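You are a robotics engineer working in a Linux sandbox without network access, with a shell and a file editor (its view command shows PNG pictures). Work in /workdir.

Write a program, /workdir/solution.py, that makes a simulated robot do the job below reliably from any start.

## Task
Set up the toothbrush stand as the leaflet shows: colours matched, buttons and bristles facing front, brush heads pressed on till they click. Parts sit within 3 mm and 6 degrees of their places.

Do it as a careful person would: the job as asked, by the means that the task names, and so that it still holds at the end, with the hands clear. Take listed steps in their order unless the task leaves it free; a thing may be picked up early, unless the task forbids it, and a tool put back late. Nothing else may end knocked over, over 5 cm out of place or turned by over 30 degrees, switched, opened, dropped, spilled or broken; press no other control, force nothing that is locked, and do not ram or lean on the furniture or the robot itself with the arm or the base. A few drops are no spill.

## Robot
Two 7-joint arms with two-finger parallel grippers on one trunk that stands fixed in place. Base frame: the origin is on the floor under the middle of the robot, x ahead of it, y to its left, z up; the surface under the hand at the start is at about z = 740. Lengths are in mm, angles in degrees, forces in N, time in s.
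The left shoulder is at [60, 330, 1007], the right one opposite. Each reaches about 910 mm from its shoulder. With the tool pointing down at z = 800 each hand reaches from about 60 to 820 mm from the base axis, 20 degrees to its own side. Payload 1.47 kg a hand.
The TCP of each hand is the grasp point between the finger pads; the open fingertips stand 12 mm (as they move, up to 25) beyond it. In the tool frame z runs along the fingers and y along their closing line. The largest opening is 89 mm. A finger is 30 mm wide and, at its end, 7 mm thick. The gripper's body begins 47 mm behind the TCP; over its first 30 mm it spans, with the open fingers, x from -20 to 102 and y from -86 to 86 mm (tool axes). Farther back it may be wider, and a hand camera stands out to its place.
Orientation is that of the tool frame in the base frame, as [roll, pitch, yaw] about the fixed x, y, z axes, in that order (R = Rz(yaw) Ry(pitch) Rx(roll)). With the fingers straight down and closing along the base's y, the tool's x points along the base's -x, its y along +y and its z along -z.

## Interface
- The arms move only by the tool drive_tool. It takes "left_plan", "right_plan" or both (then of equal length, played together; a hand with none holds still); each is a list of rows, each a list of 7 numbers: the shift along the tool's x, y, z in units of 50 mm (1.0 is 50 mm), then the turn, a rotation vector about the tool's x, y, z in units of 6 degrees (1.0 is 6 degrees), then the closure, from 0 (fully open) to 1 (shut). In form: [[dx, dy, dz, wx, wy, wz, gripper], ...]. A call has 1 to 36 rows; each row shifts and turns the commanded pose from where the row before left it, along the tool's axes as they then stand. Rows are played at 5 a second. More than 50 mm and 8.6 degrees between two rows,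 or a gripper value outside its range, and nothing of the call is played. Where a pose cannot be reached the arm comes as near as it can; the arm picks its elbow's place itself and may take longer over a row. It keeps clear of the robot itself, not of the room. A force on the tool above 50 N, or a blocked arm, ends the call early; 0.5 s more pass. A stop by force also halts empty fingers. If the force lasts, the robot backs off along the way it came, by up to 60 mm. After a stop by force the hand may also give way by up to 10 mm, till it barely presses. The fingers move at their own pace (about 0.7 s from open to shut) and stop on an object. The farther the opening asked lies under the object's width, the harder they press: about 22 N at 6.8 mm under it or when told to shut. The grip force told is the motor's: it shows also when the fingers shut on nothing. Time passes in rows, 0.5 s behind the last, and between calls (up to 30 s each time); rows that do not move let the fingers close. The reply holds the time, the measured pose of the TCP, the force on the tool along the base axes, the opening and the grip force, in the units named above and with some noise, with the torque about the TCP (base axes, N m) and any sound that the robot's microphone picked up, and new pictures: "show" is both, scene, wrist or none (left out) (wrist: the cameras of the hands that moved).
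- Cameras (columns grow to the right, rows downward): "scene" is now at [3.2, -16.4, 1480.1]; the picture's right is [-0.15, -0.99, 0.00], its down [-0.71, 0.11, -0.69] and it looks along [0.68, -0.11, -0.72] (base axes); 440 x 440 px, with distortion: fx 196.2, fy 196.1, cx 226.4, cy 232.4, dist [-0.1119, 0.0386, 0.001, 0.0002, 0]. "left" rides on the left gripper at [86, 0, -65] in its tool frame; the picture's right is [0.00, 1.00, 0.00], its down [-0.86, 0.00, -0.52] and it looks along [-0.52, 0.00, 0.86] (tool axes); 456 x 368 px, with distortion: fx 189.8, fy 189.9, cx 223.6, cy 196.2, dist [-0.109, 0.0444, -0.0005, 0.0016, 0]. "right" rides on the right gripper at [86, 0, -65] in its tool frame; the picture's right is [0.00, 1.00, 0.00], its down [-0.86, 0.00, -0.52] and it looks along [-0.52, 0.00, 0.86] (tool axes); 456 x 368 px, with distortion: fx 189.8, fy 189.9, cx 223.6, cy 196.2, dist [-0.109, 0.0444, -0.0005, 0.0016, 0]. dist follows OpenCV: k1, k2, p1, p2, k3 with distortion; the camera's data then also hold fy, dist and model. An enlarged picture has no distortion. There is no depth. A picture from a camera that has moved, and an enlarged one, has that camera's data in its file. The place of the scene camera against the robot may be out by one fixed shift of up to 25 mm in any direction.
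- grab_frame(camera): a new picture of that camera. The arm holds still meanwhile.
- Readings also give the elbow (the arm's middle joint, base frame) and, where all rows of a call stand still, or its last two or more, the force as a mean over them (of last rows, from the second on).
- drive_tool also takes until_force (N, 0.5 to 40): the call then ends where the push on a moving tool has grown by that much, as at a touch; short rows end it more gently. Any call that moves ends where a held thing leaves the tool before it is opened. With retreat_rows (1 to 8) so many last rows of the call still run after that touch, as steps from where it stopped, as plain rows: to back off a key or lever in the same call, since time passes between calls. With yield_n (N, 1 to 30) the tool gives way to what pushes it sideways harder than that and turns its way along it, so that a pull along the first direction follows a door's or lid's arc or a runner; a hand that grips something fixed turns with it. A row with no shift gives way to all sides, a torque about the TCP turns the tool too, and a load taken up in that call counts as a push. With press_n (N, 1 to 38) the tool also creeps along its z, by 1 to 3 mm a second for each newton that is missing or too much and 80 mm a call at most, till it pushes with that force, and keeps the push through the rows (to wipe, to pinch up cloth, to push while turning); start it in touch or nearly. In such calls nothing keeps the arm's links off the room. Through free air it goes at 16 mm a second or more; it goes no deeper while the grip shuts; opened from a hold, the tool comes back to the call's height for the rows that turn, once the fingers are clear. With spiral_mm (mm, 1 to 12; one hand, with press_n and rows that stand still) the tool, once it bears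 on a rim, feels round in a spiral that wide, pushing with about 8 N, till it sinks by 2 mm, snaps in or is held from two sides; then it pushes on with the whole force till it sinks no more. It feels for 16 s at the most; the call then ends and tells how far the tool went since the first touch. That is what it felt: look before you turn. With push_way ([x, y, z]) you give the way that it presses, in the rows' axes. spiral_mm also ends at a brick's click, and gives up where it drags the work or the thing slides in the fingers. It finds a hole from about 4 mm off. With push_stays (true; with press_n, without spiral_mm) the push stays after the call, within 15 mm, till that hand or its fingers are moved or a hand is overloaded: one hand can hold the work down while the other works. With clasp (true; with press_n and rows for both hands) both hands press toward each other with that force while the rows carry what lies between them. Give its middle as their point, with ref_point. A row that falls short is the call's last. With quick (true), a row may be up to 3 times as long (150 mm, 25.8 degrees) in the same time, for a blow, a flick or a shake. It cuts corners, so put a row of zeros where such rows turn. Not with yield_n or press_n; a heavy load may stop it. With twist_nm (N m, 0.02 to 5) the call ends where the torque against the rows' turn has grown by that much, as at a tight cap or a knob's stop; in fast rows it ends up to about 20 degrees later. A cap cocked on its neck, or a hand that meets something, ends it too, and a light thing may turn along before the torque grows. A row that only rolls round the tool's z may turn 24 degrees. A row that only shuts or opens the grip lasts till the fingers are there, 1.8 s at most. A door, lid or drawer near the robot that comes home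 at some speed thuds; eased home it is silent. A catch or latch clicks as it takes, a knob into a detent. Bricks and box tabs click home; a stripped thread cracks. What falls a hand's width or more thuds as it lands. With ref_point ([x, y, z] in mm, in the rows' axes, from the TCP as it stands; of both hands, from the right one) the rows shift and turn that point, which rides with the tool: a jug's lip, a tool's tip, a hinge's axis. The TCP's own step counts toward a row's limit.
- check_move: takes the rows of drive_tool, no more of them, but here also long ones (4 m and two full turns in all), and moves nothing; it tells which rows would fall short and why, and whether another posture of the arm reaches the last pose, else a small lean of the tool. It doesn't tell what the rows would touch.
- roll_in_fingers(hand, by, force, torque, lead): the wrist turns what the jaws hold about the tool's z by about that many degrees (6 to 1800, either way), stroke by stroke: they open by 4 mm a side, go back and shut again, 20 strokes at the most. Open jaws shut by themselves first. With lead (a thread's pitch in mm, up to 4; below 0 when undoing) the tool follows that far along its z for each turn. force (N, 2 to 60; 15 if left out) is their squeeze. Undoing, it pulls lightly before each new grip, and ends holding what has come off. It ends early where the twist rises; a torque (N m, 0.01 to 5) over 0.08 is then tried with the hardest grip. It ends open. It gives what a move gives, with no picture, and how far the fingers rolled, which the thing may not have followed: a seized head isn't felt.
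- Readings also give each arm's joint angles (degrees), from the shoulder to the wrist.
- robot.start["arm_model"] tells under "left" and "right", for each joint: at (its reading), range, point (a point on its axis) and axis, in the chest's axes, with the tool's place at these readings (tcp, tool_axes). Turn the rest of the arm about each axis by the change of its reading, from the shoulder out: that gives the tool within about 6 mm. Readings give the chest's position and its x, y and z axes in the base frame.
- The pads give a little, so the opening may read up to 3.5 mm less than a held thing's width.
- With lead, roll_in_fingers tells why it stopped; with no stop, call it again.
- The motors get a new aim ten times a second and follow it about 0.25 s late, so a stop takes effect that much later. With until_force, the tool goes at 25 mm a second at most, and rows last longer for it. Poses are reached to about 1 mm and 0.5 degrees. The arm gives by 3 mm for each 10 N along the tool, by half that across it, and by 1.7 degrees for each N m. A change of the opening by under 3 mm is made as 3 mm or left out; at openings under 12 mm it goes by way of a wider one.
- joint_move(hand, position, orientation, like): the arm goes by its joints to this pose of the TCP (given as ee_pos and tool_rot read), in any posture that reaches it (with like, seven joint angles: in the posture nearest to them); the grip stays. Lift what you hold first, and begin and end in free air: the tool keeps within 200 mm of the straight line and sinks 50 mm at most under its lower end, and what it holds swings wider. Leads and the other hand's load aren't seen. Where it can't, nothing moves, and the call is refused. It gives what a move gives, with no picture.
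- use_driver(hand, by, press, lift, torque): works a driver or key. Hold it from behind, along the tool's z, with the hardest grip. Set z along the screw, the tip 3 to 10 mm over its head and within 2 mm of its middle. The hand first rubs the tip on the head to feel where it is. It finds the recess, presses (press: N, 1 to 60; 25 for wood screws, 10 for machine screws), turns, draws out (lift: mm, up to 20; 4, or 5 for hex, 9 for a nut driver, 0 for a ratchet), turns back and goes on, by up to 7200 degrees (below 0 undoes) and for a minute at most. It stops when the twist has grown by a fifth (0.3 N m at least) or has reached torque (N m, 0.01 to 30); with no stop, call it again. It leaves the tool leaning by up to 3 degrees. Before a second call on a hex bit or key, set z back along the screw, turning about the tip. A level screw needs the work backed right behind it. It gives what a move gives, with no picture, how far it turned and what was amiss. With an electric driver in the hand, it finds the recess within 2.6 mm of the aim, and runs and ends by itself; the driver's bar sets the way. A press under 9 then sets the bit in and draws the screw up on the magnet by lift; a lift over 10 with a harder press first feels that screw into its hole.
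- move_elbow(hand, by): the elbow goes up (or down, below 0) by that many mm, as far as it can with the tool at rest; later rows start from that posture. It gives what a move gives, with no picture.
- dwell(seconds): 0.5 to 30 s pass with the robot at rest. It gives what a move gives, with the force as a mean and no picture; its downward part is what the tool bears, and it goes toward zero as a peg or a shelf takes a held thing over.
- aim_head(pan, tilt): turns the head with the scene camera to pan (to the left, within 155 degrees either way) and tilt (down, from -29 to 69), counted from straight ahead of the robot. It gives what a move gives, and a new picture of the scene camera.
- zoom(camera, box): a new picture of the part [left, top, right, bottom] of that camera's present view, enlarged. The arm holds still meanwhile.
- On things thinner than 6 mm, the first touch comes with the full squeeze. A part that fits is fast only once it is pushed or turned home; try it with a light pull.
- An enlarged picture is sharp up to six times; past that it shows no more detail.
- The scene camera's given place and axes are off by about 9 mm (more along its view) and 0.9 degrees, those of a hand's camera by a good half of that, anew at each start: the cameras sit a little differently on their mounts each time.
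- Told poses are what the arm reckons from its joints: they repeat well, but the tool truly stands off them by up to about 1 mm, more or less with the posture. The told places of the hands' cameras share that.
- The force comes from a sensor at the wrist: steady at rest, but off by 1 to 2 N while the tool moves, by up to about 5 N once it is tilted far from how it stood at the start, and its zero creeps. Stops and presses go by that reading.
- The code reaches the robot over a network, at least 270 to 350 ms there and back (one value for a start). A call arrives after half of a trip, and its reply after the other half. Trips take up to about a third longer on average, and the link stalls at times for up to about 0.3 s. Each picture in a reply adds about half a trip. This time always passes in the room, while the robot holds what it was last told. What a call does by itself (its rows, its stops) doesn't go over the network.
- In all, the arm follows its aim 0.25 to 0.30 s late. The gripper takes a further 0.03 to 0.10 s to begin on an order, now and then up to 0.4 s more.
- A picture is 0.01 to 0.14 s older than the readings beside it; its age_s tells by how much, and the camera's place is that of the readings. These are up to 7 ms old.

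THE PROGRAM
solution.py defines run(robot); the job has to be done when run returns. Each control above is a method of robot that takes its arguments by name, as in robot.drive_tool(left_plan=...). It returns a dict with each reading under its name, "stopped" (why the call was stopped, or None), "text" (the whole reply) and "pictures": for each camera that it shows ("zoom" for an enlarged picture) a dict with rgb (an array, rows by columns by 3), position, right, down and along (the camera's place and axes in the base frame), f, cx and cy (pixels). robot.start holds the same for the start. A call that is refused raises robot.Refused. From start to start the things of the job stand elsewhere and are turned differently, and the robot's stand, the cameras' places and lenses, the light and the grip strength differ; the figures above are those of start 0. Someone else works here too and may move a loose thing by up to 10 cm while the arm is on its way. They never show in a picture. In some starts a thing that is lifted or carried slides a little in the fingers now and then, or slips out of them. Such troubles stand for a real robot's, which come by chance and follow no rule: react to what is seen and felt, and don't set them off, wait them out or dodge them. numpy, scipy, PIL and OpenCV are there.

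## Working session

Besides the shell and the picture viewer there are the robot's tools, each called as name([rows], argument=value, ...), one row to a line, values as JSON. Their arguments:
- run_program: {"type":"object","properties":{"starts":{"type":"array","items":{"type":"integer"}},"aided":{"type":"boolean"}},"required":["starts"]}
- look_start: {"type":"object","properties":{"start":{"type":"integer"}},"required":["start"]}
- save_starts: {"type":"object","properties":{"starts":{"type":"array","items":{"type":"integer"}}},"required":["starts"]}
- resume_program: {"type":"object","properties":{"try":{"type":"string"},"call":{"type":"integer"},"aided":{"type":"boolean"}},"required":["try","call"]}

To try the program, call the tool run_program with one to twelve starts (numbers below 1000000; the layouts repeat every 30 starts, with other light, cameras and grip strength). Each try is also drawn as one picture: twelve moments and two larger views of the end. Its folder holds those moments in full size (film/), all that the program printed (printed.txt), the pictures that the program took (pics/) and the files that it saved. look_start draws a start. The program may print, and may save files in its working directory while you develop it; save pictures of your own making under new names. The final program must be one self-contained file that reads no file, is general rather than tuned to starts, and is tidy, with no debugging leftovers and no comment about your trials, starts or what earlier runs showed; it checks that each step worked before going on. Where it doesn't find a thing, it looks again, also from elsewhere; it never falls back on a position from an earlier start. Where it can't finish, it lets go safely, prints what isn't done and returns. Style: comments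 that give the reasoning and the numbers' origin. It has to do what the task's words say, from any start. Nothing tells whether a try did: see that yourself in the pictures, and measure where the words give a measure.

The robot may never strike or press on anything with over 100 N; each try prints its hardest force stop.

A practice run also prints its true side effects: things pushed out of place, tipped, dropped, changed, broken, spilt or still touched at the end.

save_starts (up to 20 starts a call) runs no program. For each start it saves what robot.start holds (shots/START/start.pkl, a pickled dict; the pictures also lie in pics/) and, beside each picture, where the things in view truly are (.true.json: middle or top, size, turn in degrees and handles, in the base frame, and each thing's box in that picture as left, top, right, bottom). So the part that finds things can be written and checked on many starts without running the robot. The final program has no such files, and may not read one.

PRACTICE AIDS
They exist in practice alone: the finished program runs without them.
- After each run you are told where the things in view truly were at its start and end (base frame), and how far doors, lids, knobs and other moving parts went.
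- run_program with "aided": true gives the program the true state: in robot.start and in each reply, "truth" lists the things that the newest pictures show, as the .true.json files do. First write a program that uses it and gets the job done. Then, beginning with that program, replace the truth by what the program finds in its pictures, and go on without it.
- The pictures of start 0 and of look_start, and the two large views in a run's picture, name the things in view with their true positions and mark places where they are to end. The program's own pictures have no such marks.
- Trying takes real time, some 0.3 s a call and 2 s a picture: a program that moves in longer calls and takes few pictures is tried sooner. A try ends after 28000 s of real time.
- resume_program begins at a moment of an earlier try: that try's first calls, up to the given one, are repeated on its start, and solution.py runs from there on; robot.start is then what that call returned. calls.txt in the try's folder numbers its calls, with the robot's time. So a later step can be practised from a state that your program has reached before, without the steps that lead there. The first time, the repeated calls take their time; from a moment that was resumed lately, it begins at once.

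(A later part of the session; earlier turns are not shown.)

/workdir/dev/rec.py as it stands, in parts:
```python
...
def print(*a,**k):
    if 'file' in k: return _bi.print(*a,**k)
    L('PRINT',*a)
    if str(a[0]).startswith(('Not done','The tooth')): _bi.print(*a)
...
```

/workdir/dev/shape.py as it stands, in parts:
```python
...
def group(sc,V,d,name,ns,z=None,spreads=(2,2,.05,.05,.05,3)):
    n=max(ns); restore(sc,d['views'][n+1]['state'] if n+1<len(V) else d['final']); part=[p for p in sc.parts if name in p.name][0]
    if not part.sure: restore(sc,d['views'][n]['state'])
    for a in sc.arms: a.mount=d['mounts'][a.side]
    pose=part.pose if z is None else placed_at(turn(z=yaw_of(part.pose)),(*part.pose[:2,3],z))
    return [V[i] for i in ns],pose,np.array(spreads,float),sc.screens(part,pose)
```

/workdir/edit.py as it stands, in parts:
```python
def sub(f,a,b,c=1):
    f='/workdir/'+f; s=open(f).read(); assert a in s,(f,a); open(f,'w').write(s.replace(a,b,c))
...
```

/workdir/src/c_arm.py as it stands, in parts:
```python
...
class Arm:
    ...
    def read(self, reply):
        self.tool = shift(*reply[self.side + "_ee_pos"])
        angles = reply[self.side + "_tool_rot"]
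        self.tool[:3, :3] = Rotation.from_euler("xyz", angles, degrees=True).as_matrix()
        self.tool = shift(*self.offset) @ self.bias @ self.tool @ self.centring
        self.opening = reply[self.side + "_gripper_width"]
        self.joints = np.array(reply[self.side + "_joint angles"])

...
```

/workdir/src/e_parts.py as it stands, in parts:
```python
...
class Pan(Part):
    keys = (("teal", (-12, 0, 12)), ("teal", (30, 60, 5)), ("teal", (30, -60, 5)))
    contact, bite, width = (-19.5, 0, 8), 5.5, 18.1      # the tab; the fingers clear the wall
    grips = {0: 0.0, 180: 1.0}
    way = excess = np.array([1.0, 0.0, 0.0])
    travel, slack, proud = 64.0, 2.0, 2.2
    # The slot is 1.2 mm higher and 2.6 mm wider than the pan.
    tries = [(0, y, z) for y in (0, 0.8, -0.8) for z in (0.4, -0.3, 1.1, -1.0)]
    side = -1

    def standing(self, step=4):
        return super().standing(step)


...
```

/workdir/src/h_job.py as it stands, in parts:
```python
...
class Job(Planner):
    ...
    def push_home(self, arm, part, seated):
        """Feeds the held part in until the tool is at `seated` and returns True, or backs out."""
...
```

```bash
cd /workdir; cat > dev/pans.py <<'E'
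import re,glob,sys
for f in sorted(glob.glob('../runs/0[23][0-9]_start*/log.txt')):
    if int(f.split('/')[2][:3])<int(sys.argv[1]): continue
    t=open(f).read()
    for m in re.finditer(r'> insert \w+ drip pan\n(.*?)\n  (?:> release|< insert)',t,re.S):
        b=m.group(1); out=[]
        h=re.findall(r'< in_hand True held \[(.*?)\] (?:mine-true \[(.*?)\])?',b)
        for p in re.finditer(r'> push_home.*?\n(.*?)< push_home (\w+)',b,re.S):
            rows=re.findall(r"until_force.*?\[\s*([-\d.]+)\s+([-\d.]+)\s+([-\d.]+)\s*\]",p.group(1))
            x,y,z=map(float,rows[-1] if p.group(2)=='False' else rows[0])
            out.append('%s(%.0f,%.1f,%.1f)'%('x' if p.group(2)=='False' else 'OK',x,y,z))
        print(f.split('/')[2],'pitch',[round(float(x[0].split()[5])/1.57,1) for x in h],'z-true',[x[1].split()[-1] for x in h if x[1]],' '.join(out))
E
cd dev; python3 pans.py 26
```

```text
026_start32 pitch [-0.0] z-true ['0.12'] OK(396,-36.5,774.1)
026_start34 pitch [0.1] z-true ['-0.12'] OK(347,-34.9,773.7)
026_start37 pitch [-0.0] z-true ['-0.15'] OK(394,116.0,773.9)
026_start39 pitch [0.7, -0.7] z-true ['-0.52', '-0.63'] x(365,15.5,774.5) x(365,14.2,774.5) OK(369,15.1,776.0)
026_start41 pitch [0.2] z-true ['0.56'] OK(348,64.9,775.2)
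026_start61 pitch [-0.8, -0.8] z-true ['-0.5', '-0.46'] x(364,-34.7,775.4) x(364,-34.9,775.0) OK(396,-34.7,776.4)
026_start63 pitch [-0.1] z-true ['-0.03'] OK(346,114.9,773.7)
026_start65 pitch [-0.1] z-true ['0.18'] OK(447,64.5,775.0)
026_start66 pitch [0.1] z-true ['-0.12'] OK(447,66.0,774.4)
026_start68 pitch [-3.1, -3.0] z-true ['-0.03', '0.58'] x(363,16.3,773.9) x(363,14.9,773.7) OK(395,15.6,776.1)
027_start64 pitch [0.1, 0.1] z-true ['0.33', '0.41'] x(314,-34.7,774.6) x(314,-35.5,773.1) OK(347,-35.4,774.7)
027_start69 pitch [0.1] z-true ['0.44'] OK(396,15.3,776.5)
027_start70 pitch [-9.5, -8.3] z-true ['-2.53', '-1.92'] x(414,-84.8,775.4) OK(444,-85.4,776.7)
027_start71 pitch [-0.1, -0.0] z-true ['-0.17', '-0.09'] x(313,65.4,774.0) OK(345,66.4,773.5)
027_start72 pitch [-0.1] z-true ['-0.16'] OK(396,15.2,775.5)
027_start73 pitch [3.8] z-true ['0.15'] OK(412,-33.8,774.9)
027_start74 pitch [0.2] z-true ['-0.04'] OK(397,65.7,774.7)
027_start90 pitch [-0.0] z-true ['-0.25'] OK(497,-35.7,774.7)
031_start45 pitch [-0.3] z-true ['-0.'] OK(514,-34.9,774.9)
031_start46 pitch [-0.4] z-true ['0.45'] OK(444,-34.7,774.5)
031_start47 pitch [-0.2] z-true ['-0.33'] OK(397,64.7,774.5)
031_start48 pitch [0.1, -0.2] z-true ['0.08', '0.35'] x(315,-83.8,774.6) x(315,-84.0,772.7) OK(346,-84.6,774.8)
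031_start49 pitch [-0.0] z-true ['0.18'] OK(397,-34.0,775.2)
031_start50 pitch [-0.1] z-true ['0.45'] OK(347,14.9,771.8)
031_start51 pitch [-0.1] z-true ['0.36'] OK(397,14.9,774.0)
031_start52 pitch [0.1, 1.1] z-true ['-1.33', '-0.24'] x(368,16.0,776.1) x(365,16.2,775.6) OK(399,14.8,777.1)
031_start53 pitch [-0.0, 0.2] z-true ['0.93', '0.33'] x(363,16.0,773.2) x(364,14.6,773.3) OK(395,14.9,774.6)
031_start54 pitch [-1.1, -1.1, -1.0] z-true ['0.45', '0.16', '0.4'] x(364,15.3,775.3) x(364,14.7,774.3) x(369,15.5,776.1) x(364,14.9,774.4) x(364,14.5,775.5) x(364,13.8,775.0) x(369,14.8,776.0) x(364,13.8,774.0) OK(397,16.0,775.7)
```

```bash
cd /workdir; python3 - <<'E'
from edit import sub
sub('src/e_parts.py','''    # The slot is 1.2 mm higher and 2.6 mm wider than the pan.
    tries = [(0, y, z) for y in (0, 0.8, -0.8) for z in (0.4, -0.3, 1.1, -1.0)]''','''    # The slot is 1.2 mm higher and 2.6 mm wider than the pan, whose far edge droops a little.
    tries = [(0, y, z) for y in (0, 0.8, -0.8) for z in (0.9, 1.5, 0.3, -0.4)]''')
E
python3 build.py dev/rec.py
```

```text
(no output)
```

run_program(starts=[100,101,102,103,104,105,106,107,108,109,110,111], aided=true)

```text
start 100: the program ran to its end; ended at 923 s after 501 calls; force stops 0; side effects: none; picture: runs/032_start100/film.png
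truly, at the start (base frame, mm): toothbrush handle middle [615.0, 205.0, 821.0], turned -115.0 degrees; name ring middle [415.0, 125.0, 754.0], turned -90.0 degrees; bristle hood middle [541.0, 165.0, 756.0], turned -68.0 degrees; toothbrush handle middle [615.0, 125.0, 821.0], turned -75.0 degrees; name ring middle [415.0, 285.0, 754.0], turned -90.0 degrees; bristle hood middle [477.0, 125.0, 756.0], turned -90.0 degrees; toothbrush handle middle [615.0, 285.0, 821.0], turned -60.0 degrees; name ring middle [415.0, 205.0, 754.0], turned -90.0 degrees; bristle hood middle [477.0, 285.0, 756.0], turned -90.0 degrees; drip pan middle [401.0, -373.0, 751.0], turned -87.0 degrees; mint paste tube middle [509.0, -284.0, 806.0], turned -134.0 degrees; sand timer middle [481.0, -366.0, 787.0], turned 30.0 degrees; rinsing beaker middle [555.0, -435.0, 782.0], turned -87.0 degrees; click-on brush head middle [543.0, 285.0, 780.0], turned -90.0 degrees; click-on brush head middle [543.0, 205.0, 780.0], turned -90.0 degrees; click-on brush head middle [543.0, 125.0, 780.0], turned -90.0 degrees
truly, at the end (base frame, mm): toothbrush handle middle [526.0, -12.0, 840.0], turned -90.0 degrees; name ring middle [526.0, -12.0, 895.0], turned -90.0 degrees; bristle hood middle [522.0, -12.0, 961.0], turned -89.0 degrees; toothbrush handle middle [526.0, -85.0, 840.0], turned -90.0 degrees; name ring middle [525.0, -85.0, 895.0], turned -121.0 degrees; bristle hood middle [522.0, -85.0, 961.0], turned -89.0 degrees; toothbrush handle middle [527.0, -157.0, 840.0], turned -89.0 degrees; name ring middle [527.0, -157.0, 895.0], turned -119.0 degrees; bristle hood middle [523.0, -157.0, 961.0], turned -89.0 degrees; drip pan middle [516.0, -85.0, 753.0], turned -90.0 degrees;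 mint paste tube middle [590.0, 2.0, 826.0], turned -90.0 degrees; sand timer middle [591.0, -58.0, 806.0], turned 60.0 degrees; rinsing beaker middle [591.0, -138.0, 819.0], turned -60.0 degrees; click-on brush head middle [524.0, -85.0, 934.0], turned -90.0 degrees; click-on brush head middle [525.0, -157.0, 934.0], turned -90.0 degrees; click-on brush head middle [524.0, -12.0, 934.0], turned -90.0 degrees
The toothbrush stand is set up.

start 101: the program ran to its end; ended at 879 s after 491 calls; force stops 0; side effects: none; picture: runs/032_start101/film.png
truly, at the start (base frame, mm): toothbrush handle middle [515.0, 355.0, 821.0], turned -115.0 degrees; name ring middle [315.0, 275.0, 754.0], turned -90.0 degrees; bristle hood middle [359.0, 371.0, 756.0], turned 42.0 degrees; toothbrush handle middle [515.0, 275.0, 821.0], turned -75.0 degrees; name ring middle [315.0, 435.0, 754.0], turned -90.0 degrees; bristle hood middle [400.0, 268.0, 756.0], turned 59.0 degrees; toothbrush handle middle [515.0, 435.0, 821.0], turned -60.0 degrees; name ring middle [315.0, 355.0, 754.0], turned -90.0 degrees; bristle hood middle [377.0, 435.0, 756.0], turned -90.0 degrees; drip pan middle [310.0, -218.0, 751.0], turned -94.0 degrees; mint paste tube middle [412.0, -147.0, 806.0], turned -117.0 degrees; sand timer middle [461.0, -224.0, 787.0], turned -94.0 degrees; rinsing beaker middle [401.0, -289.0, 782.0], turned -64.0 degrees; click-on brush head middle [443.0, 435.0, 780.0], turned -90.0 degrees; click-on brush head middle [443.0, 355.0, 780.0], turned -90.0 degrees; click-on brush head middle [443.0, 275.0, 780.0], turned -90.0 degrees
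truly, at the end (base frame, mm): toothbrush handle middle [426.0, 137.0, 840.0], turned -91.0 degrees; name ring middle [425.0, 137.0, 895.0], turned -108.0 degrees; bristle hood middle [421.0, 137.0, 960.0], turned 91.0 degrees; toothbrush handle middle [426.0, 65.0, 840.0], turned -90.0 degrees; name ring middle [426.0, 65.0, 896.0], turned -149.0 degrees; bristle hood middle [422.0, 64.0, 961.0], turned 91.0 degrees; toothbrush handle middle [426.0, -7.0, 840.0], turned -89.0 degrees; name ring middle [426.0, -7.0, 896.0], turned -136.0 degrees; bristle hood middle [423.0, -7.0, 961.0], turned -88.0 degrees; drip pan middle [416.0, 65.0, 753.0], turned -90.0 degrees; mint paste tube middle [490.0, 151.0, 826.0], turned -90.0 degrees; sand timer middle [490.0, 91.0, 806.0], turned -64.0 degrees; rinsing beaker middle [490.0, 11.0, 819.0], turned -35.0 degrees; click-on brush head middle [424.0, 137.0, 934.0], turned -90.0 degrees; click-on brush head middle [424.0, 65.0, 934.0], turned -90.0 degrees; click-on brush head middle [424.0, -7.0, 934.0], turned -89.0 degrees
The toothbrush stand is set up.

start 102: the program ran to its end; ended at 1022 s after 550 calls; force stops 0; side effects: none; picture: runs/032_start102/film.png
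truly, at the start (base frame, mm): toothbrush handle middle [565.0, 305.0, 821.0], turned -115.0 degrees; name ring middle [365.0, 225.0, 754.0], turned -90.0 degrees; bristle hood middle [394.0, 338.0, 756.0], turned 125.0 degrees; toothbrush handle middle [565.0, 225.0, 821.0], turned -75.0 degrees; name ring middle [365.0, 385.0, 754.0], turned -90.0 degrees; bristle hood middle [452.0, 218.0, 756.0], turned -154.0 degrees; toothbrush handle middle [565.0, 385.0, 821.0], turned -60.0 degrees; name ring middle [365.0, 305.0, 754.0], turned -90.0 degrees; bristle hood middle [427.0, 385.0, 756.0], turned -90.0 degrees; drip pan middle [377.0, -264.0, 751.0], turned -94.0 degrees; mint paste tube middle [541.0, -237.0, 806.0], turned 77.0 degrees; sand timer middle [463.0, -285.0, 787.0], turned 12.0 degrees; rinsing beaker middle [523.0, -344.0, 782.0], turned -94.0 degrees; click-on brush head middle [493.0, 385.0, 780.0], turned -90.0 degrees; click-on brush head middle [493.0, 305.0, 780.0], turned -90.0 degrees; click-on brush head middle [493.0, 225.0, 780.0], turned -90.0 degrees
truly, at the end (base frame, mm): toothbrush handle middle [476.0, 88.0, 840.0], turned -91.0 degrees; name ring middle [475.0, 88.0, 896.0], turned -105.0 degrees; bristle hood middle [472.0, 88.0, 961.0], turned 90.0 degrees; toothbrush handle middle [476.0, 16.0, 840.0], turned -90.0 degrees; name ring middle [476.0, 15.0, 896.0], turned -135.0 degrees; bristle hood middle [472.0, 16.0, 961.0], turned -89.0 degrees; toothbrush handle middle [476.0, -56.0, 840.0], turned -89.0 degrees; name ring middle [476.0, -56.0, 895.0], turned -120.0 degrees; bristle hood middle [473.0, -56.0, 961.0], turned -89.0 degrees; drip pan middle [466.0, 15.0, 753.0], turned -90.0 degrees; mint paste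 tube middle [540.0, 102.0, 826.0], turned -90.0 degrees; sand timer middle [540.0, 42.0, 806.0], turned 42.0 degrees; rinsing beaker middle [541.0, -39.0, 819.0], turned -68.0 degrees; click-on brush head middle [474.0, 88.0, 935.0], turned -90.0 degrees; click-on brush head middle [474.0, 16.0, 934.0], turned -91.0 degrees; click-on brush head middle [474.0, -56.0, 934.0], turned -90.0 degrees
The toothbrush stand is set up.

start 103: the program ran to its end; ended at 898 s after 492 calls; force stops 0; side effects: none; picture: runs/032_start103/film.png
truly, at the start (base frame, mm): toothbrush handle middle [615.0, 255.0, 821.0], turned -115.0 degrees; name ring middle [415.0, 175.0, 754.0], turned -90.0 degrees; bristle hood middle [505.0, 252.0, 756.0], turned -11.0 degrees; toothbrush handle middle [615.0, 175.0, 821.0], turned -75.0 degrees; name ring middle [415.0, 335.0, 754.0], turned -90.0 degrees; bristle hood middle [477.0, 175.0, 756.0], turned -90.0 degrees; toothbrush handle middle [615.0, 335.0, 821.0], turned -60.0 degrees; name ring middle [415.0, 255.0, 754.0], turned -90.0 degrees; bristle hood middle [477.0, 335.0, 756.0], turned -90.0 degrees; drip pan middle [434.0, -325.0, 751.0], turned -90.0 degrees; mint paste tube middle [596.0, -292.0, 806.0], turned 104.0 degrees; sand timer middle [553.0, -393.0, 787.0], turned -54.0 degrees; rinsing beaker middle [520.0, -274.0, 782.0], turned -88.0 degrees; click-on brush head middle [543.0, 335.0, 780.0], turned -90.0 degrees; click-on brush head middle [543.0, 255.0, 780.0], turned -90.0 degrees; click-on brush head middle [543.0, 175.0, 780.0], turned -90.0 degrees
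truly, at the end (base frame, mm): toothbrush handle middle [526.0, 37.0, 840.0], turned -90.0 degrees; name ring middle [526.0, 37.0, 895.0], turned -106.0 degrees; bristle hood middle [522.0, 37.0, 961.0], turned -89.0 degrees; toothbrush handle middle [526.0, -35.0, 840.0], turned -90.0 degrees; name ring middle [526.0, -35.0, 896.0], turned -135.0 degrees; bristle hood middle [522.0, -35.0, 961.0], turned -90.0 degrees; toothbrush handle middle [526.0, -107.0, 840.0], turned -89.0 degrees; name ring middle [527.0, -107.0, 896.0], turned -120.0 degrees; bristle hood middle [523.0, -107.0, 961.0], turned -89.0 degrees; drip pan middle [516.0, -34.0, 753.0], turned -90.0 degrees; mint paste tube middle [590.0, 52.0, 826.0], turned -90.0 degrees; sand timer middle [590.0, -8.0, 806.0], turned -9.0 degrees; rinsing beaker middle [590.0, -88.0, 819.0], turned -73.0 degrees; click-on brush head middle [524.0, 37.0, 934.0], turned -90.0 degrees; click-on brush head middle [524.0, -107.0, 934.0], turned -89.0 degrees; click-on brush head middle [524.0, -35.0, 934.0], turned -90.0 degrees
The toothbrush stand is set up.

start 104: the program ran to its end; ended at 914 s after 510 calls; force stops 0; side effects: none; picture: runs/032_start104/film.png
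truly, at the start (base frame, mm): toothbrush handle middle [565.0, 355.0, 821.0], turned -115.0 degrees; name ring middle [365.0, 275.0, 754.0], turned -90.0 degrees; bristle hood middle [430.0, 328.0, 756.0], turned 136.0 degrees; toothbrush handle middle [565.0, 275.0, 821.0], turned -75.0 degrees; name ring middle [365.0, 435.0, 754.0], turned -90.0 degrees; bristle hood middle [427.0, 275.0, 756.0], turned -90.0 degrees; toothbrush handle middle [565.0, 435.0, 821.0], turned -60.0 degrees; name ring middle [365.0, 355.0, 754.0], turned -90.0 degrees; bristle hood middle [427.0, 435.0, 756.0], turned -90.0 degrees; drip pan middle [364.0, -212.0, 751.0], turned -96.0 degrees; mint paste tube middle [523.0, -149.0, 806.0], turned -96.0 degrees; sand timer middle [475.0, -161.0, 787.0], turned 176.0 degrees; rinsing beaker middle [480.0, -287.0, 782.0], turned 134.0 degrees; click-on brush head middle [493.0, 435.0, 780.0], turned -90.0 degrees; click-on brush head middle [493.0, 355.0, 780.0], turned -90.0 degrees; click-on brush head middle [493.0, 275.0, 780.0], turned -90.0 degrees
truly, at the end (base frame, mm): toothbrush handle middle [476.0, 137.0, 840.0], turned -90.0 degrees; name ring middle [476.0, 137.0, 896.0], turned -105.0 degrees; bristle hood middle [473.0, 137.0, 961.0], turned 90.0 degrees; toothbrush handle middle [476.0, 65.0, 840.0], turned -90.0 degrees; name ring middle [476.0, 65.0, 896.0], turned -135.0 degrees; bristle hood middle [473.0, 66.0, 961.0], turned -89.0 degrees; toothbrush handle middle [476.0, -7.0, 840.0], turned -90.0 degrees; name ring middle [476.0, -7.0, 896.0], turned -137.0 degrees; bristle hood middle [472.0, -7.0, 961.0], turned -90.0 degrees; drip pan middle [466.0, 65.0, 753.0], turned -90.0 degrees; mint paste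 tube middle [540.0, 152.0, 826.0], turned -90.0 degrees; sand timer middle [540.0, 92.0, 806.0], turned -169.0 degrees; rinsing beaker middle [540.0, 12.0, 819.0], turned 160.0 degrees; click-on brush head middle [474.0, 137.0, 934.0], turned -90.0 degrees; click-on brush head middle [474.0, 65.0, 934.0], turned -90.0 degrees; click-on brush head middle [474.0, -7.0, 934.0], turned -91.0 degrees
The toothbrush stand is set up.

start 105: the program ran to its end; ended at 1026 s after 543 calls; force stops 0; side effects: none; picture: runs/032_start105/film.png
truly, at the start (base frame, mm): toothbrush handle middle [715.0, 255.0, 821.0], turned -115.0 degrees; name ring middle [515.0, 175.0, 754.0], turned -90.0 degrees; bristle hood middle [664.0, 215.0, 756.0], turned -90.0 degrees; toothbrush handle middle [715.0, 175.0, 821.0], turned -75.0 degrees; name ring middle [515.0, 335.0, 754.0], turned -90.0 degrees; bristle hood middle [577.0, 175.0, 756.0], turned -90.0 degrees; toothbrush handle middle [715.0, 335.0, 821.0], turned -60.0 degrees; name ring middle [515.0, 255.0, 754.0], turned -90.0 degrees; bristle hood middle [577.0, 335.0, 756.0], turned -90.0 degrees; drip pan middle [510.0, -320.0, 751.0], turned -94.0 degrees; mint paste tube middle [627.0, -240.0, 806.0], turned -15.0 degrees; sand timer middle [599.0, -323.0, 787.0], turned -93.0 degrees; rinsing beaker middle [606.0, -381.0, 782.0], turned 172.0 degrees; click-on brush head middle [643.0, 335.0, 780.0], turned -90.0 degrees; click-on brush head middle [643.0, 255.0, 780.0], turned -90.0 degrees; click-on brush head middle [643.0, 175.0, 780.0], turned -90.0 degrees
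truly, at the end (base frame, mm): toothbrush handle middle [626.0, 37.0, 840.0], turned -90.0 degrees; name ring middle [626.0, 38.0, 895.0], turned -90.0 degrees; bristle hood middle [623.0, 37.0, 961.0], turned -88.0 degrees; toothbrush handle middle [626.0, -35.0, 840.0], turned -90.0 degrees; name ring middle [626.0, -35.0, 896.0], turned -119.0 degrees; bristle hood middle [622.0, -34.0, 961.0], turned -89.0 degrees; toothbrush handle middle [626.0, -106.0, 840.0], turned -89.0 degrees; name ring middle [626.0, -106.0, 896.0], turned -120.0 degrees; bristle hood middle [622.0, -107.0, 961.0], turned -89.0 degrees; drip pan middle [616.0, -34.0, 753.0], turned -90.0 degrees; mint paste tube middle [690.0, 51.0, 826.0], turned -89.0 degrees; sand timer middle [690.0, -9.0, 806.0], turned -108.0 degrees; rinsing beaker middle [691.0, -88.0, 819.0], turned -163.0 degrees; click-on brush head middle [624.0, 37.0, 934.0], turned -90.0 degrees; click-on brush head middle [624.0, -35.0, 934.0], turned -90.0 degrees; click-on brush head middle [624.0, -106.0, 934.0], turned -91.0 degrees
The toothbrush stand is set up.

start 106: the program ran to its end; ended at 957 s after 525 calls; force stops 0; side effects: none; picture: runs/032_start106/film.png
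truly, at the start (base frame, mm): toothbrush handle middle [625.0, 264.0, 821.0], turned -114.0 degrees; name ring middle [427.0, 180.0, 754.0], turned -89.0 degrees; bristle hood middle [575.0, 224.0, 756.0], turned -93.0 degrees; toothbrush handle middle [627.0, 184.0, 821.0], turned -74.0 degrees; name ring middle [424.0, 340.0, 754.0], turned -89.0 degrees; bristle hood middle [516.0, 180.0, 756.0], turned -141.0 degrees; toothbrush handle middle [624.0, 344.0, 821.0], turned -59.0 degrees; name ring middle [426.0, 260.0, 754.0], turned -89.0 degrees; bristle hood middle [486.0, 341.0, 756.0], turned -89.0 degrees; drip pan middle [420.0, -330.0, 751.0], turned -88.0 degrees; mint paste tube middle [568.0, -244.0, 806.0], turned -88.0 degrees; sand timer middle [521.0, -272.0, 787.0], turned -128.0 degrees; rinsing beaker middle [518.0, -387.0, 782.0], turned -54.0 degrees; click-on brush head middle [552.0, 343.0, 780.0], turned -89.0 degrees; click-on brush head middle [553.0, 263.0, 780.0], turned -89.0 degrees; click-on brush head middle [555.0, 183.0, 780.0], turned -89.0 degrees
truly, at the end (base frame, mm): toothbrush handle middle [526.0, 37.0, 840.0], turned -89.0 degrees; name ring middle [527.0, 37.0, 895.0], turned -105.0 degrees; bristle hood middle [523.0, 37.0, 961.0], turned -88.0 degrees; toothbrush handle middle [526.0, -35.0, 840.0], turned -90.0 degrees; name ring middle [526.0, -35.0, 895.0], turned -135.0 degrees; bristle hood middle [522.0, -35.0, 961.0], turned -89.0 degrees; toothbrush handle middle [526.0, -107.0, 840.0], turned -90.0 degrees; name ring middle [526.0, -107.0, 896.0], turned -122.0 degrees; bristle hood middle [523.0, -107.0, 961.0], turned -90.0 degrees; drip pan middle [516.0, -35.0, 753.0], turned -90.0 degrees;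 mint paste tube middle [590.0, 51.0, 826.0], turned -90.0 degrees; sand timer middle [591.0, -8.0, 806.0], turned -98.0 degrees; rinsing beaker middle [590.0, -88.0, 819.0], turned -24.0 degrees; click-on brush head middle [524.0, -35.0, 934.0], turned -90.0 degrees; click-on brush head middle [524.0, -107.0, 934.0], turned -90.0 degrees; click-on brush head middle [524.0, 37.0, 934.0], turned -90.0 degrees
The toothbrush stand is set up.

start 107: the program ran to its end; ended at 893 s after 526 calls; force stops 0; side effects: none; picture: runs/032_start107/film.png
truly, at the start (base frame, mm): toothbrush handle middle [565.0, 355.0, 821.0], turned -115.0 degrees; name ring middle [365.0, 275.0, 754.0], turned -90.0 degrees; bristle hood middle [453.0, 332.0, 756.0], turned 70.0 degrees; toothbrush handle middle [565.0, 275.0, 821.0], turned -75.0 degrees; name ring middle [365.0, 435.0, 754.0], turned -90.0 degrees; bristle hood middle [490.0, 247.0, 756.0], turned 91.0 degrees; toothbrush handle middle [565.0, 435.0, 821.0], turned -60.0 degrees; name ring middle [365.0, 355.0, 754.0], turned -90.0 degrees; bristle hood middle [427.0, 435.0, 756.0], turned -90.0 degrees; drip pan middle [384.0, -225.0, 751.0], turned -90.0 degrees; mint paste tube middle [559.0, -184.0, 806.0], turned -117.0 degrees; sand timer middle [455.0, -295.0, 787.0], turned 61.0 degrees; rinsing beaker middle [535.0, -295.0, 782.0], turned -90.0 degrees; click-on brush head middle [493.0, 435.0, 780.0], turned -90.0 degrees; click-on brush head middle [493.0, 355.0, 780.0], turned -90.0 degrees; click-on brush head middle [493.0, 275.0, 780.0], turned -90.0 degrees
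truly, at the end (base frame, mm): toothbrush handle middle [478.0, 138.0, 840.0], turned -92.0 degrees; name ring middle [478.0, 138.0, 896.0], turned -111.0 degrees; bristle hood middle [475.0, 138.0, 961.0], turned 90.0 degrees; toothbrush handle middle [478.0, 66.0, 840.0], turned -90.0 degrees; name ring middle [478.0, 66.0, 895.0], turned -135.0 degrees; bristle hood middle [474.0, 66.0, 961.0], turned 89.0 degrees; toothbrush handle middle [477.0, -6.0, 840.0], turned -92.0 degrees; name ring middle [477.0, -6.0, 896.0], turned -135.0 degrees; bristle hood middle [473.0, -6.0, 961.0], turned -91.0 degrees; drip pan middle [467.0, 66.0, 753.0], turned -90.0 degrees; mint paste tube middle [543.0, 152.0, 826.0], turned -91.0 degrees; sand timer middle [542.0, 92.0, 806.0], turned 90.0 degrees; rinsing beaker middle [541.0, 11.0, 819.0], turned -61.0 degrees; click-on brush head middle [476.0, 138.0, 934.0], turned -90.0 degrees; click-on brush head middle [476.0, 67.0, 934.0], turned -91.0 degrees; click-on brush head middle [475.0, -6.0, 934.0], turned -90.0 degrees
The toothbrush stand is set up.

start 108: the program ran to its end; ended at 863 s after 489 calls; force stops 0; side effects: none; picture: runs/032_start108/film.png
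truly, at the start (base frame, mm): toothbrush handle middle [515.0, 205.0, 821.0], turned -115.0 degrees; name ring middle [315.0, 125.0, 754.0], turned -90.0 degrees; bristle hood middle [395.0, 233.0, 756.0], turned -77.0 degrees; toothbrush handle middle [515.0, 125.0, 821.0], turned -75.0 degrees; name ring middle [315.0, 285.0, 754.0], turned -90.0 degrees; bristle hood middle [377.0, 125.0, 756.0], turned -90.0 degrees; toothbrush handle middle [515.0, 285.0, 821.0], turned -60.0 degrees; name ring middle [315.0, 205.0, 754.0], turned -90.0 degrees; bristle hood middle [377.0, 285.0, 756.0], turned -90.0 degrees; drip pan middle [320.0, -366.0, 751.0], turned -91.0 degrees; mint paste tube middle [472.0, -288.0, 806.0], turned -91.0 degrees; sand timer middle [412.0, -312.0, 787.0], turned -172.0 degrees; rinsing beaker middle [470.0, -438.0, 782.0], turned -91.0 degrees; click-on brush head middle [443.0, 285.0, 780.0], turned -90.0 degrees; click-on brush head middle [443.0, 205.0, 780.0], turned -90.0 degrees; click-on brush head middle [443.0, 125.0, 780.0], turned -90.0 degrees
truly, at the end (base frame, mm): toothbrush handle middle [426.0, -13.0, 840.0], turned -89.0 degrees; name ring middle [427.0, -13.0, 895.0], turned -90.0 degrees; bristle hood middle [423.0, -13.0, 961.0], turned -88.0 degrees; toothbrush handle middle [426.0, -85.0, 840.0], turned -90.0 degrees; name ring middle [426.0, -85.0, 895.0], turned -135.0 degrees; bristle hood middle [422.0, -86.0, 961.0], turned -90.0 degrees; toothbrush handle middle [426.0, -157.0, 840.0], turned -88.0 degrees; name ring middle [426.0, -157.0, 895.0], turned -119.0 degrees; bristle hood middle [422.0, -157.0, 961.0], turned -89.0 degrees; drip pan middle [417.0, -85.0, 753.0], turned -90.0 degrees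; mint paste tube middle [490.0, 1.0, 826.0], turned -90.0 degrees; sand timer middle [490.0, -58.0, 806.0], turned -142.0 degrees; rinsing beaker middle [490.0, -138.0, 819.0], turned -45.0 degrees; click-on brush head middle [424.0, -13.0, 934.0], turned -90.0 degrees; click-on brush head middle [424.0, -157.0, 934.0], turned -90.0 degrees; click-on brush head middle [424.0, -85.0, 934.0], turned -90.0 degrees
The toothbrush stand is set up.

start 109: the program ran to its end; ended at 942 s after 540 calls; force stops 0; side effects: none; picture: runs/032_start109/film.png
truly, at the start (base frame, mm): toothbrush handle middle [566.0, 253.0, 821.0], turned -115.0 degrees; name ring middle [366.0, 173.0, 754.0], turned -90.0 degrees; bristle hood middle [414.0, 280.0, 756.0], turned -148.0 degrees; toothbrush handle middle [566.0, 173.0, 821.0], turned -75.0 degrees; name ring middle [366.0, 333.0, 754.0], turned -90.0 degrees; bristle hood middle [428.0, 173.0, 756.0], turned -90.0 degrees; toothbrush handle middle [566.0, 333.0, 821.0], turned -60.0 degrees; name ring middle [366.0, 253.0, 754.0], turned -90.0 degrees; bristle hood middle [428.0, 333.0, 756.0], turned -90.0 degrees; drip pan middle [376.0, -315.0, 751.0], turned -90.0 degrees; mint paste tube middle [528.0, -236.0, 806.0], turned -90.0 degrees; sand timer middle [462.0, -314.0, 787.0], turned 104.0 degrees; rinsing beaker middle [527.0, -386.0, 782.0], turned -90.0 degrees; click-on brush head middle [494.0, 333.0, 780.0], turned -90.0 degrees; click-on brush head middle [494.0, 253.0, 780.0], turned -90.0 degrees; click-on brush head middle [494.0, 173.0, 780.0], turned -90.0 degrees
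truly, at the end (base frame, mm): toothbrush handle middle [476.0, 37.0, 840.0], turned -90.0 degrees; name ring middle [476.0, 37.0, 896.0], turned -103.0 degrees; bristle hood middle [472.0, 37.0, 961.0], turned -89.0 degrees; toothbrush handle middle [476.0, -35.0, 840.0], turned -89.0 degrees; name ring middle [476.0, -35.0, 895.0], turned -138.0 degrees; bristle hood middle [472.0, -35.0, 961.0], turned -89.0 degrees; toothbrush handle middle [476.0, -106.0, 840.0], turned -88.0 degrees; name ring middle [476.0, -106.0, 896.0], turned -121.0 degrees; bristle hood middle [472.0, -106.0, 961.0], turned -90.0 degrees; drip pan middle [466.0, -34.0, 753.0], turned -90.0 degrees; mint paste tube middle [540.0, 52.0, 826.0], turned -90.0 degrees; sand timer middle [541.0, -9.0, 806.0], turned 133.0 degrees; rinsing beaker middle [540.0, -89.0, 819.0], turned -61.0 degrees; click-on brush head middle [474.0, 37.0, 934.0], turned -90.0 degrees; click-on brush head middle [474.0, -106.0, 934.0], turned -90.0 degrees; click-on brush head middle [474.0, -35.0, 934.0], turned -90.0 degrees
The toothbrush stand is set up.

start 110: the program ran to its end; ended at 1046 s after 621 calls; force stops 0; side effects: none; picture: runs/032_start110/film.png
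truly, at the start (base frame, mm): toothbrush handle middle [515.0, 305.0, 821.0], turned -115.0 degrees; name ring middle [315.0, 225.0, 754.0], turned -90.0 degrees; bristle hood middle [448.0, 339.0, 756.0], turned 131.0 degrees; toothbrush handle middle [515.0, 225.0, 821.0], turned -75.0 degrees; name ring middle [315.0, 385.0, 754.0], turned -90.0 degrees; bristle hood middle [377.0, 225.0, 756.0], turned -90.0 degrees; toothbrush handle middle [515.0, 385.0, 821.0], turned -60.0 degrees; name ring middle [315.0, 305.0, 754.0], turned -90.0 degrees; bristle hood middle [377.0, 385.0, 756.0], turned -90.0 degrees; drip pan middle [324.0, -262.0, 751.0], turned -93.0 degrees; mint paste tube middle [479.0, -189.0, 806.0], turned -93.0 degrees; sand timer middle [395.0, -253.0, 787.0], turned 151.0 degrees; rinsing beaker middle [471.0, -339.0, 782.0], turned -93.0 degrees; click-on brush head middle [443.0, 385.0, 780.0], turned -90.0 degrees; click-on brush head middle [443.0, 305.0, 780.0], turned -90.0 degrees; click-on brush head middle [443.0, 225.0, 780.0], turned -90.0 degrees
truly, at the end (base frame, mm): toothbrush handle middle [426.0, 87.0, 840.0], turned -90.0 degrees; name ring middle [426.0, 87.0, 896.0], turned -105.0 degrees; bristle hood middle [422.0, 87.0, 961.0], turned 91.0 degrees; toothbrush handle middle [426.0, 15.0, 840.0], turned -89.0 degrees; name ring middle [426.0, 15.0, 896.0], turned -148.0 degrees; bristle hood middle [422.0, 15.0, 961.0], turned -87.0 degrees; toothbrush handle middle [426.0, -57.0, 840.0], turned -90.0 degrees; name ring middle [426.0, -57.0, 896.0], turned -133.0 degrees; bristle hood middle [422.0, -57.0, 961.0], turned -88.0 degrees; drip pan middle [415.0, 14.0, 753.0], turned -90.0 degrees; mint paste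 tube middle [490.0, 101.0, 826.0], turned -90.0 degrees; sand timer middle [490.0, 42.0, 806.0], turned -179.0 degrees; rinsing beaker middle [490.0, -38.0, 819.0], turned -62.0 degrees; click-on brush head middle [424.0, 87.0, 934.0], turned -91.0 degrees; click-on brush head middle [424.0, 15.0, 934.0], turned -90.0 degrees; click-on brush head middle [424.0, -57.0, 934.0], turned -90.0 degrees
The toothbrush stand is set up.

start 111: the program ran to its end; ended at 1188 s after 726 calls; force stops 0; side effects: none; picture: runs/032_start111/film.png
truly, at the start (base frame, mm): toothbrush handle middle [565.0, 305.0, 821.0], turned -115.0 degrees; name ring middle [365.0, 225.0, 754.0], turned -90.0 degrees; bristle hood middle [460.0, 245.0, 756.0], turned -18.0 degrees; toothbrush handle middle [565.0, 225.0, 821.0], turned -75.0 degrees; name ring middle [365.0, 385.0, 754.0], turned -90.0 degrees; bristle hood middle [427.0, 225.0, 756.0], turned -90.0 degrees; toothbrush handle middle [565.0, 385.0, 821.0], turned -60.0 degrees; name ring middle [365.0, 305.0, 754.0], turned -90.0 degrees; bristle hood middle [427.0, 385.0, 756.0], turned -90.0 degrees; drip pan middle [373.0, -270.0, 751.0], turned -97.0 degrees; mint paste tube middle [471.0, -191.0, 806.0], turned -83.0 degrees; sand timer middle [454.0, -314.0, 787.0], turned 71.0 degrees; rinsing beaker middle [523.0, -289.0, 782.0], turned -18.0 degrees; click-on brush head middle [493.0, 385.0, 780.0], turned -90.0 degrees; click-on brush head middle [493.0, 305.0, 780.0], turned -90.0 degrees; click-on brush head middle [493.0, 225.0, 780.0], turned -90.0 degrees
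truly, at the end (base frame, mm): toothbrush handle middle [478.0, 88.0, 840.0], turned -91.0 degrees; name ring middle [478.0, 87.0, 896.0], turned -108.0 degrees; bristle hood middle [474.0, 87.0, 961.0], turned -89.0 degrees; toothbrush handle middle [477.0, 16.0, 840.0], turned -90.0 degrees; name ring middle [478.0, 16.0, 896.0], turned -136.0 degrees; bristle hood middle [473.0, 15.0, 961.0], turned -89.0 degrees; toothbrush handle middle [477.0, -57.0, 840.0], turned -90.0 degrees; name ring middle [476.0, -57.0, 895.0], turned -119.0 degrees; bristle hood middle [473.0, -56.0, 961.0], turned -88.0 degrees; drip pan middle [467.0, 15.0, 753.0], turned -90.0 degrees; mint paste tube middle [543.0, 101.0, 826.0], turned -90.0 degrees; sand timer middle [542.0, 42.0, 806.0], turned 101.0 degrees; rinsing beaker middle [541.0, -39.0, 819.0], turned 12.0 degrees; click-on brush head middle [476.0, 88.0, 934.0], turned -90.0 degrees; click-on brush head middle [475.0, 16.0, 934.0], turned -91.0 degrees; click-on brush head middle [475.0, -57.0, 934.0], turned -90.0 degrees
The toothbrush stand is set up.
```

```bash
cd /workdir/dev; python3 sm.py 032 2>&1 | cut -c1-260; python3 pans.py 32; cat sm.py | head -30
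```

```text
032_start100 500 gring:pxx bhood:pR || VERDICT OK
032_start101 490 gring:px bhood:pR || VERDICT blue hood [-1. -0. -0.] yaw 1 tilt 5
032_start102 549 tube:px beak:RScp pring:RScp bhood:pR || VERDICT OK
032_start103 491 bhood:pxR || VERDICT OK
032_start104 509 beak:RScp bhood:pR || VERDICT OK
032_start105 542 pan:RScp tube:RUpp phood:pxx bhood:pR || VERDICT OK
032_start106 524 tube:ppt pring:pRcp bhood:pR || VERDICT OK
032_start107 525 pan:pxx bhand:ppt pring:px bhood:pR || VERDICT OK
032_start108 488 bhood:pR || VERDICT OK
032_start109 539 tube:pxxxxxxx ghood:pxx bhood:pR || VERDICT OK
032_start110 620 pan:RRRRRRRR gring:px bhead:px*t ghood:px pan:pR || VERDICT OK
032_start111 725 pan:pxx pring:px ghead:pxx*t phead:pxxxx*t ghood:pxxxxxxxxxxxxxRApxppppp bhood:pR || VERDICT OK
032_start100 pitch [-7.8] z-true ['0.03'] OK(444,-84.9,776.7)
032_start101 pitch [-0.2] z-true ['-0.06'] OK(346,64.4,774.4)
032_start102 pitch [0.0] z-true ['0.33'] OK(397,14.2,775.3)
032_start103 pitch [-0.0] z-true ['0.01'] OK(448,-34.1,774.7)
032_start104 pitch [-0.0] z-true ['0.05'] OK(397,65.5,774.7)
032_start105 pitch [-7.6] z-true ['-0.06'] OK(544,-33.8,777.1)
032_start106 pitch [0.2] z-true ['0.81'] OK(446,-34.5,774.5)
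032_start107 pitch [-0.0, -0.1] z-true ['0.02', '0.01'] x(371,64.6,775.9) x(373,65.5,776.4) OK(396,65.4,775.5)
032_start108 pitch [-0.0] z-true ['0.93'] OK(314,-85.5,775.4)
032_start109 pitch [-0.1] z-true ['0.22'] OK(397,-34.8,775.7)
032_start110 pitch [-0.2] z-true ['-0.57'] OK(336,14.2,776.2)
032_start111 pitch [0.2, -0.0] z-true ['-0.33', '-0.58'] x(372,14.9,775.5) x(370,15.7,776.0) OK(397,15.2,775.2)
"""sm.py RUN...: one-line summaries"""
import sys,glob,re
for run in sys.argv[1:]:
  for f in sorted(glob.glob(f'/workdir/runs/{run}*/log.txt')):
    L=open(f).read().split('\n'); out=[]; cur=None
    for l in L:
        m=re.match(r'> (install|review) (.*)',l)
        if m and m.group(1)=='install':
            n=m.group(2).replace("handle's brush ",'').replace('name ','').split(); cur=[n[0][0]+n[-1][:4] if len(n)>1 and n[0] in('green','pink','blue') else n[-1][:4]]; out.append(cur)
        if cur is None: continue
        for k,t in (('< push_home False','x'),('> twist','t'),('> survey','S'),('> rescue','U'),('> shove','V'),('> close_look','c'),('> put_aside','A'),('PRINT',''),('> recover','R'),('heard: snap','*'),('thud','#'),('> pick','p'),('DEV DROP','D')):
            if k in l: cur.append(t)
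    cal=[re.search(r'centring (\S+)',l).group(1) for l in L if 'centring' in l]
    n=max([int(x) for x in re.findall(r'# (\d+) t','\n'.join(L))]+[0])
    print(f.split('/')[-2],n,' '.join(c[0]+':'+''.join(c[1:]) for c in out if c[1:] not in (['p'],['p','*','t'])),'||',' '.join(l[:300] for l in L if l.startswith(('VERDICT','Runtime','PRINT Not'))))
```

```bash
cd /workdir; awk '/install drip/{f=1} /install paste/{f=0} f' runs/032_start110/log.txt | cut -c1-330 | grep -v "^ *view" | head -50; grep -n "calibrate\|straighten" runs/032_start110/log.txt | head -8 | cut -c1-250
```

```text
> install drip pan
  > at_home drip pan
  < at_home False off seat [ -92.86 -275.87   -1.19   -0.     -0.     -2.85] | off home [ -92.86 -275.87   -1.19   -0.     -0.     -2.85] 
  > plan drip pan
    # 67 t 153.3 drive r 15  [ 349.1 -450.9 1081. ] F [ 0.   0.2 -0.2] w 88.8  
  < plan (left,[-19.5   0.   27.5  -0.  180.   -0. ],[395.45  17.18 746.3    0.     0.     0.09])  
  > approach left drip pan
    # 70 t 159.6 drive l 21  [ 281.9 -260.4  944.9] F [ 0.  -0.2  0. ] w 31.5  
    > all_in_place left
    < all_in_place True  
    > straighten left
      # 72 t 165.3 drive l 21  [ 350.8  448.3 1079.2] F [-0.2 -0.2 -0.2] w 31.5  
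      # 73 t 167.2 joint l 0  [ 350.2  450.2 1080.4] F [0. 0. 0.] w 31.5  
    # 74 check: left hand would fall short: row 22, 23, 24, 25 (row 22: the arm would meet the other arm; short by 18.0 mm and 0.0 degrees; another posture of the arm reaches the last pose)
    # 75 check: left hand would fall short: row 22, 23, 24, 25 (row 22: the arm would meet the other arm; short by 18.0 mm and 0.0 degrees; another posture of the arm reaches the last pose)
    > straighten left
      # 76 t 169.3 drive l 3  [ 350.1  448.  1079.4] F [-0.2  0.1 -0.1] w 31.5  
      # 77 t 170.4 joint l 0  [ 350.   450.2 1080.6] F [-0.1  0.  -0.2] w 31.5  
    # 78 check: left hand would fall short: row 22, 23, 24, 25 (row 22: the arm would meet the other arm; short by 18.0 mm and 0.0 degrees; another posture of the arm reaches the last pose)
  < approach RAISED Setback('out of reach')
  PRINT drip pan: out of reach
  > recover
  > at_home drip pan
  < at_home False off seat [ -92.86 -275.87   -1.19   -0.     -0.     -2.85] | off home [ -92.86 -275.87   -1.19   -0.     -0.     -2.85] 
  > plan drip pan
    # 79 check: left hand would fall short: row 11, 12, 13, 14 (row 11: the arm would meet the other arm; short by 43.0 mm and 3.0 degrees; another posture of the arm reaches the last pose)
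    # 80 check: left hand would fall short: row 11, 12, 13, 14 (row 11: the arm would meet the other arm; short by 37.0 mm and 4.0 degrees; another posture of the arm reaches the last pose)
  < plan (left,[-19.5   0.   27.5  -0.  180.   -0. ],[395.45  17.18 746.3    0.     0.     0.09])  
  > approach left drip pan
    # 83 t 177.4 drive l 21  [ 283.2 -260.3  945.8] F [-0.3  0.   0.1] w 31.5  
    > all_in_place left
    < all_in_place True  
    # 85 check: left hand would fall short: row 3, 4, 5, 6 (row 3: the arm would meet the other arm; short by 18.0 mm and 0.0 degrees; another posture of the arm reaches the last pose)
    # 86 check: left hand would fall short: row 3, 4, 5, 6 (row 3: the arm would meet the other arm; short by 18.0 mm and 0.0 degrees; another posture of the arm reaches the last pose)
    > straighten left
      # 87 t 183.7 drive l 21  [ 350.8  448.3 1079.4] F [ 0.  -0.2 -0.3] w 31.5  
      # 88 t 184.8 joint l 0  [ 349.7  450.1 1080.5] F [ 0.1 -0.2 -0.3] w 31.5  
    # 89 check: left hand would fall short: row 22, 23, 24, 25 (row 22: the arm would meet the other arm; short by 19.0 mm and 0.0 degrees; another posture of the arm reaches the last pose)
  < approach RAISED Setback('out of reach')
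  PRINT drip pan: out of reach
  > recover
  > at_home drip pan
  < at_home False off seat [ -92.86 -275.87   -1.19   -0.     -0.     -2.85] | off home [ -92.86 -275.87   -1.19   -0.     -0.     -2.85] 
  > plan drip pan
    # 90 check: left hand would fall short: row 11, 12, 13, 14 (row 11: the arm would meet the other arm; short by 43.0 mm and 3.0 degrees; another posture of the arm reaches the last pose)
    # 91 check: left hand would fall short: row 11, 12, 13, 14 (row 11: the arm would meet the other arm; short by 37.0 mm and 4.0 degrees; another posture of the arm reaches the last pose)
  < plan (left,[-19.5   0.   27.5  -0.  180.   -0. ],[395.45  17.18 746.3    0.     0.     0.09])  
  > approach left drip pan
    # 94 t 191.6 drive l 21  [ 283.8 -260.1  942.3] F [ 0.2 -0.3 -0.5] w 31.5  
    > all_in_place left
7:> calibrate left
21:< calibrate None mount [-0.15 -1.33 -0.82 -0.75 -0.37 -0.09] bias [0. 0. 0. 0. 0. 0.] stand [425.45  17.23 781.     0.     0.     0.09] centring 0.90 cpu 1.2
62:> calibrate right
76:< calibrate None mount [-3.25  1.43 -6.75 -0.34  0.39 -0.05] bias [ 0.66  0.77  0.01 -0.01  0.   -0.05] stand [425.45  17.23 781.     0.     0.     0.09] centring 0.60 cpu 1.1
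108:    > straighten left
113:    > straighten left
133:    > straighten left
153:    > straighten left
```

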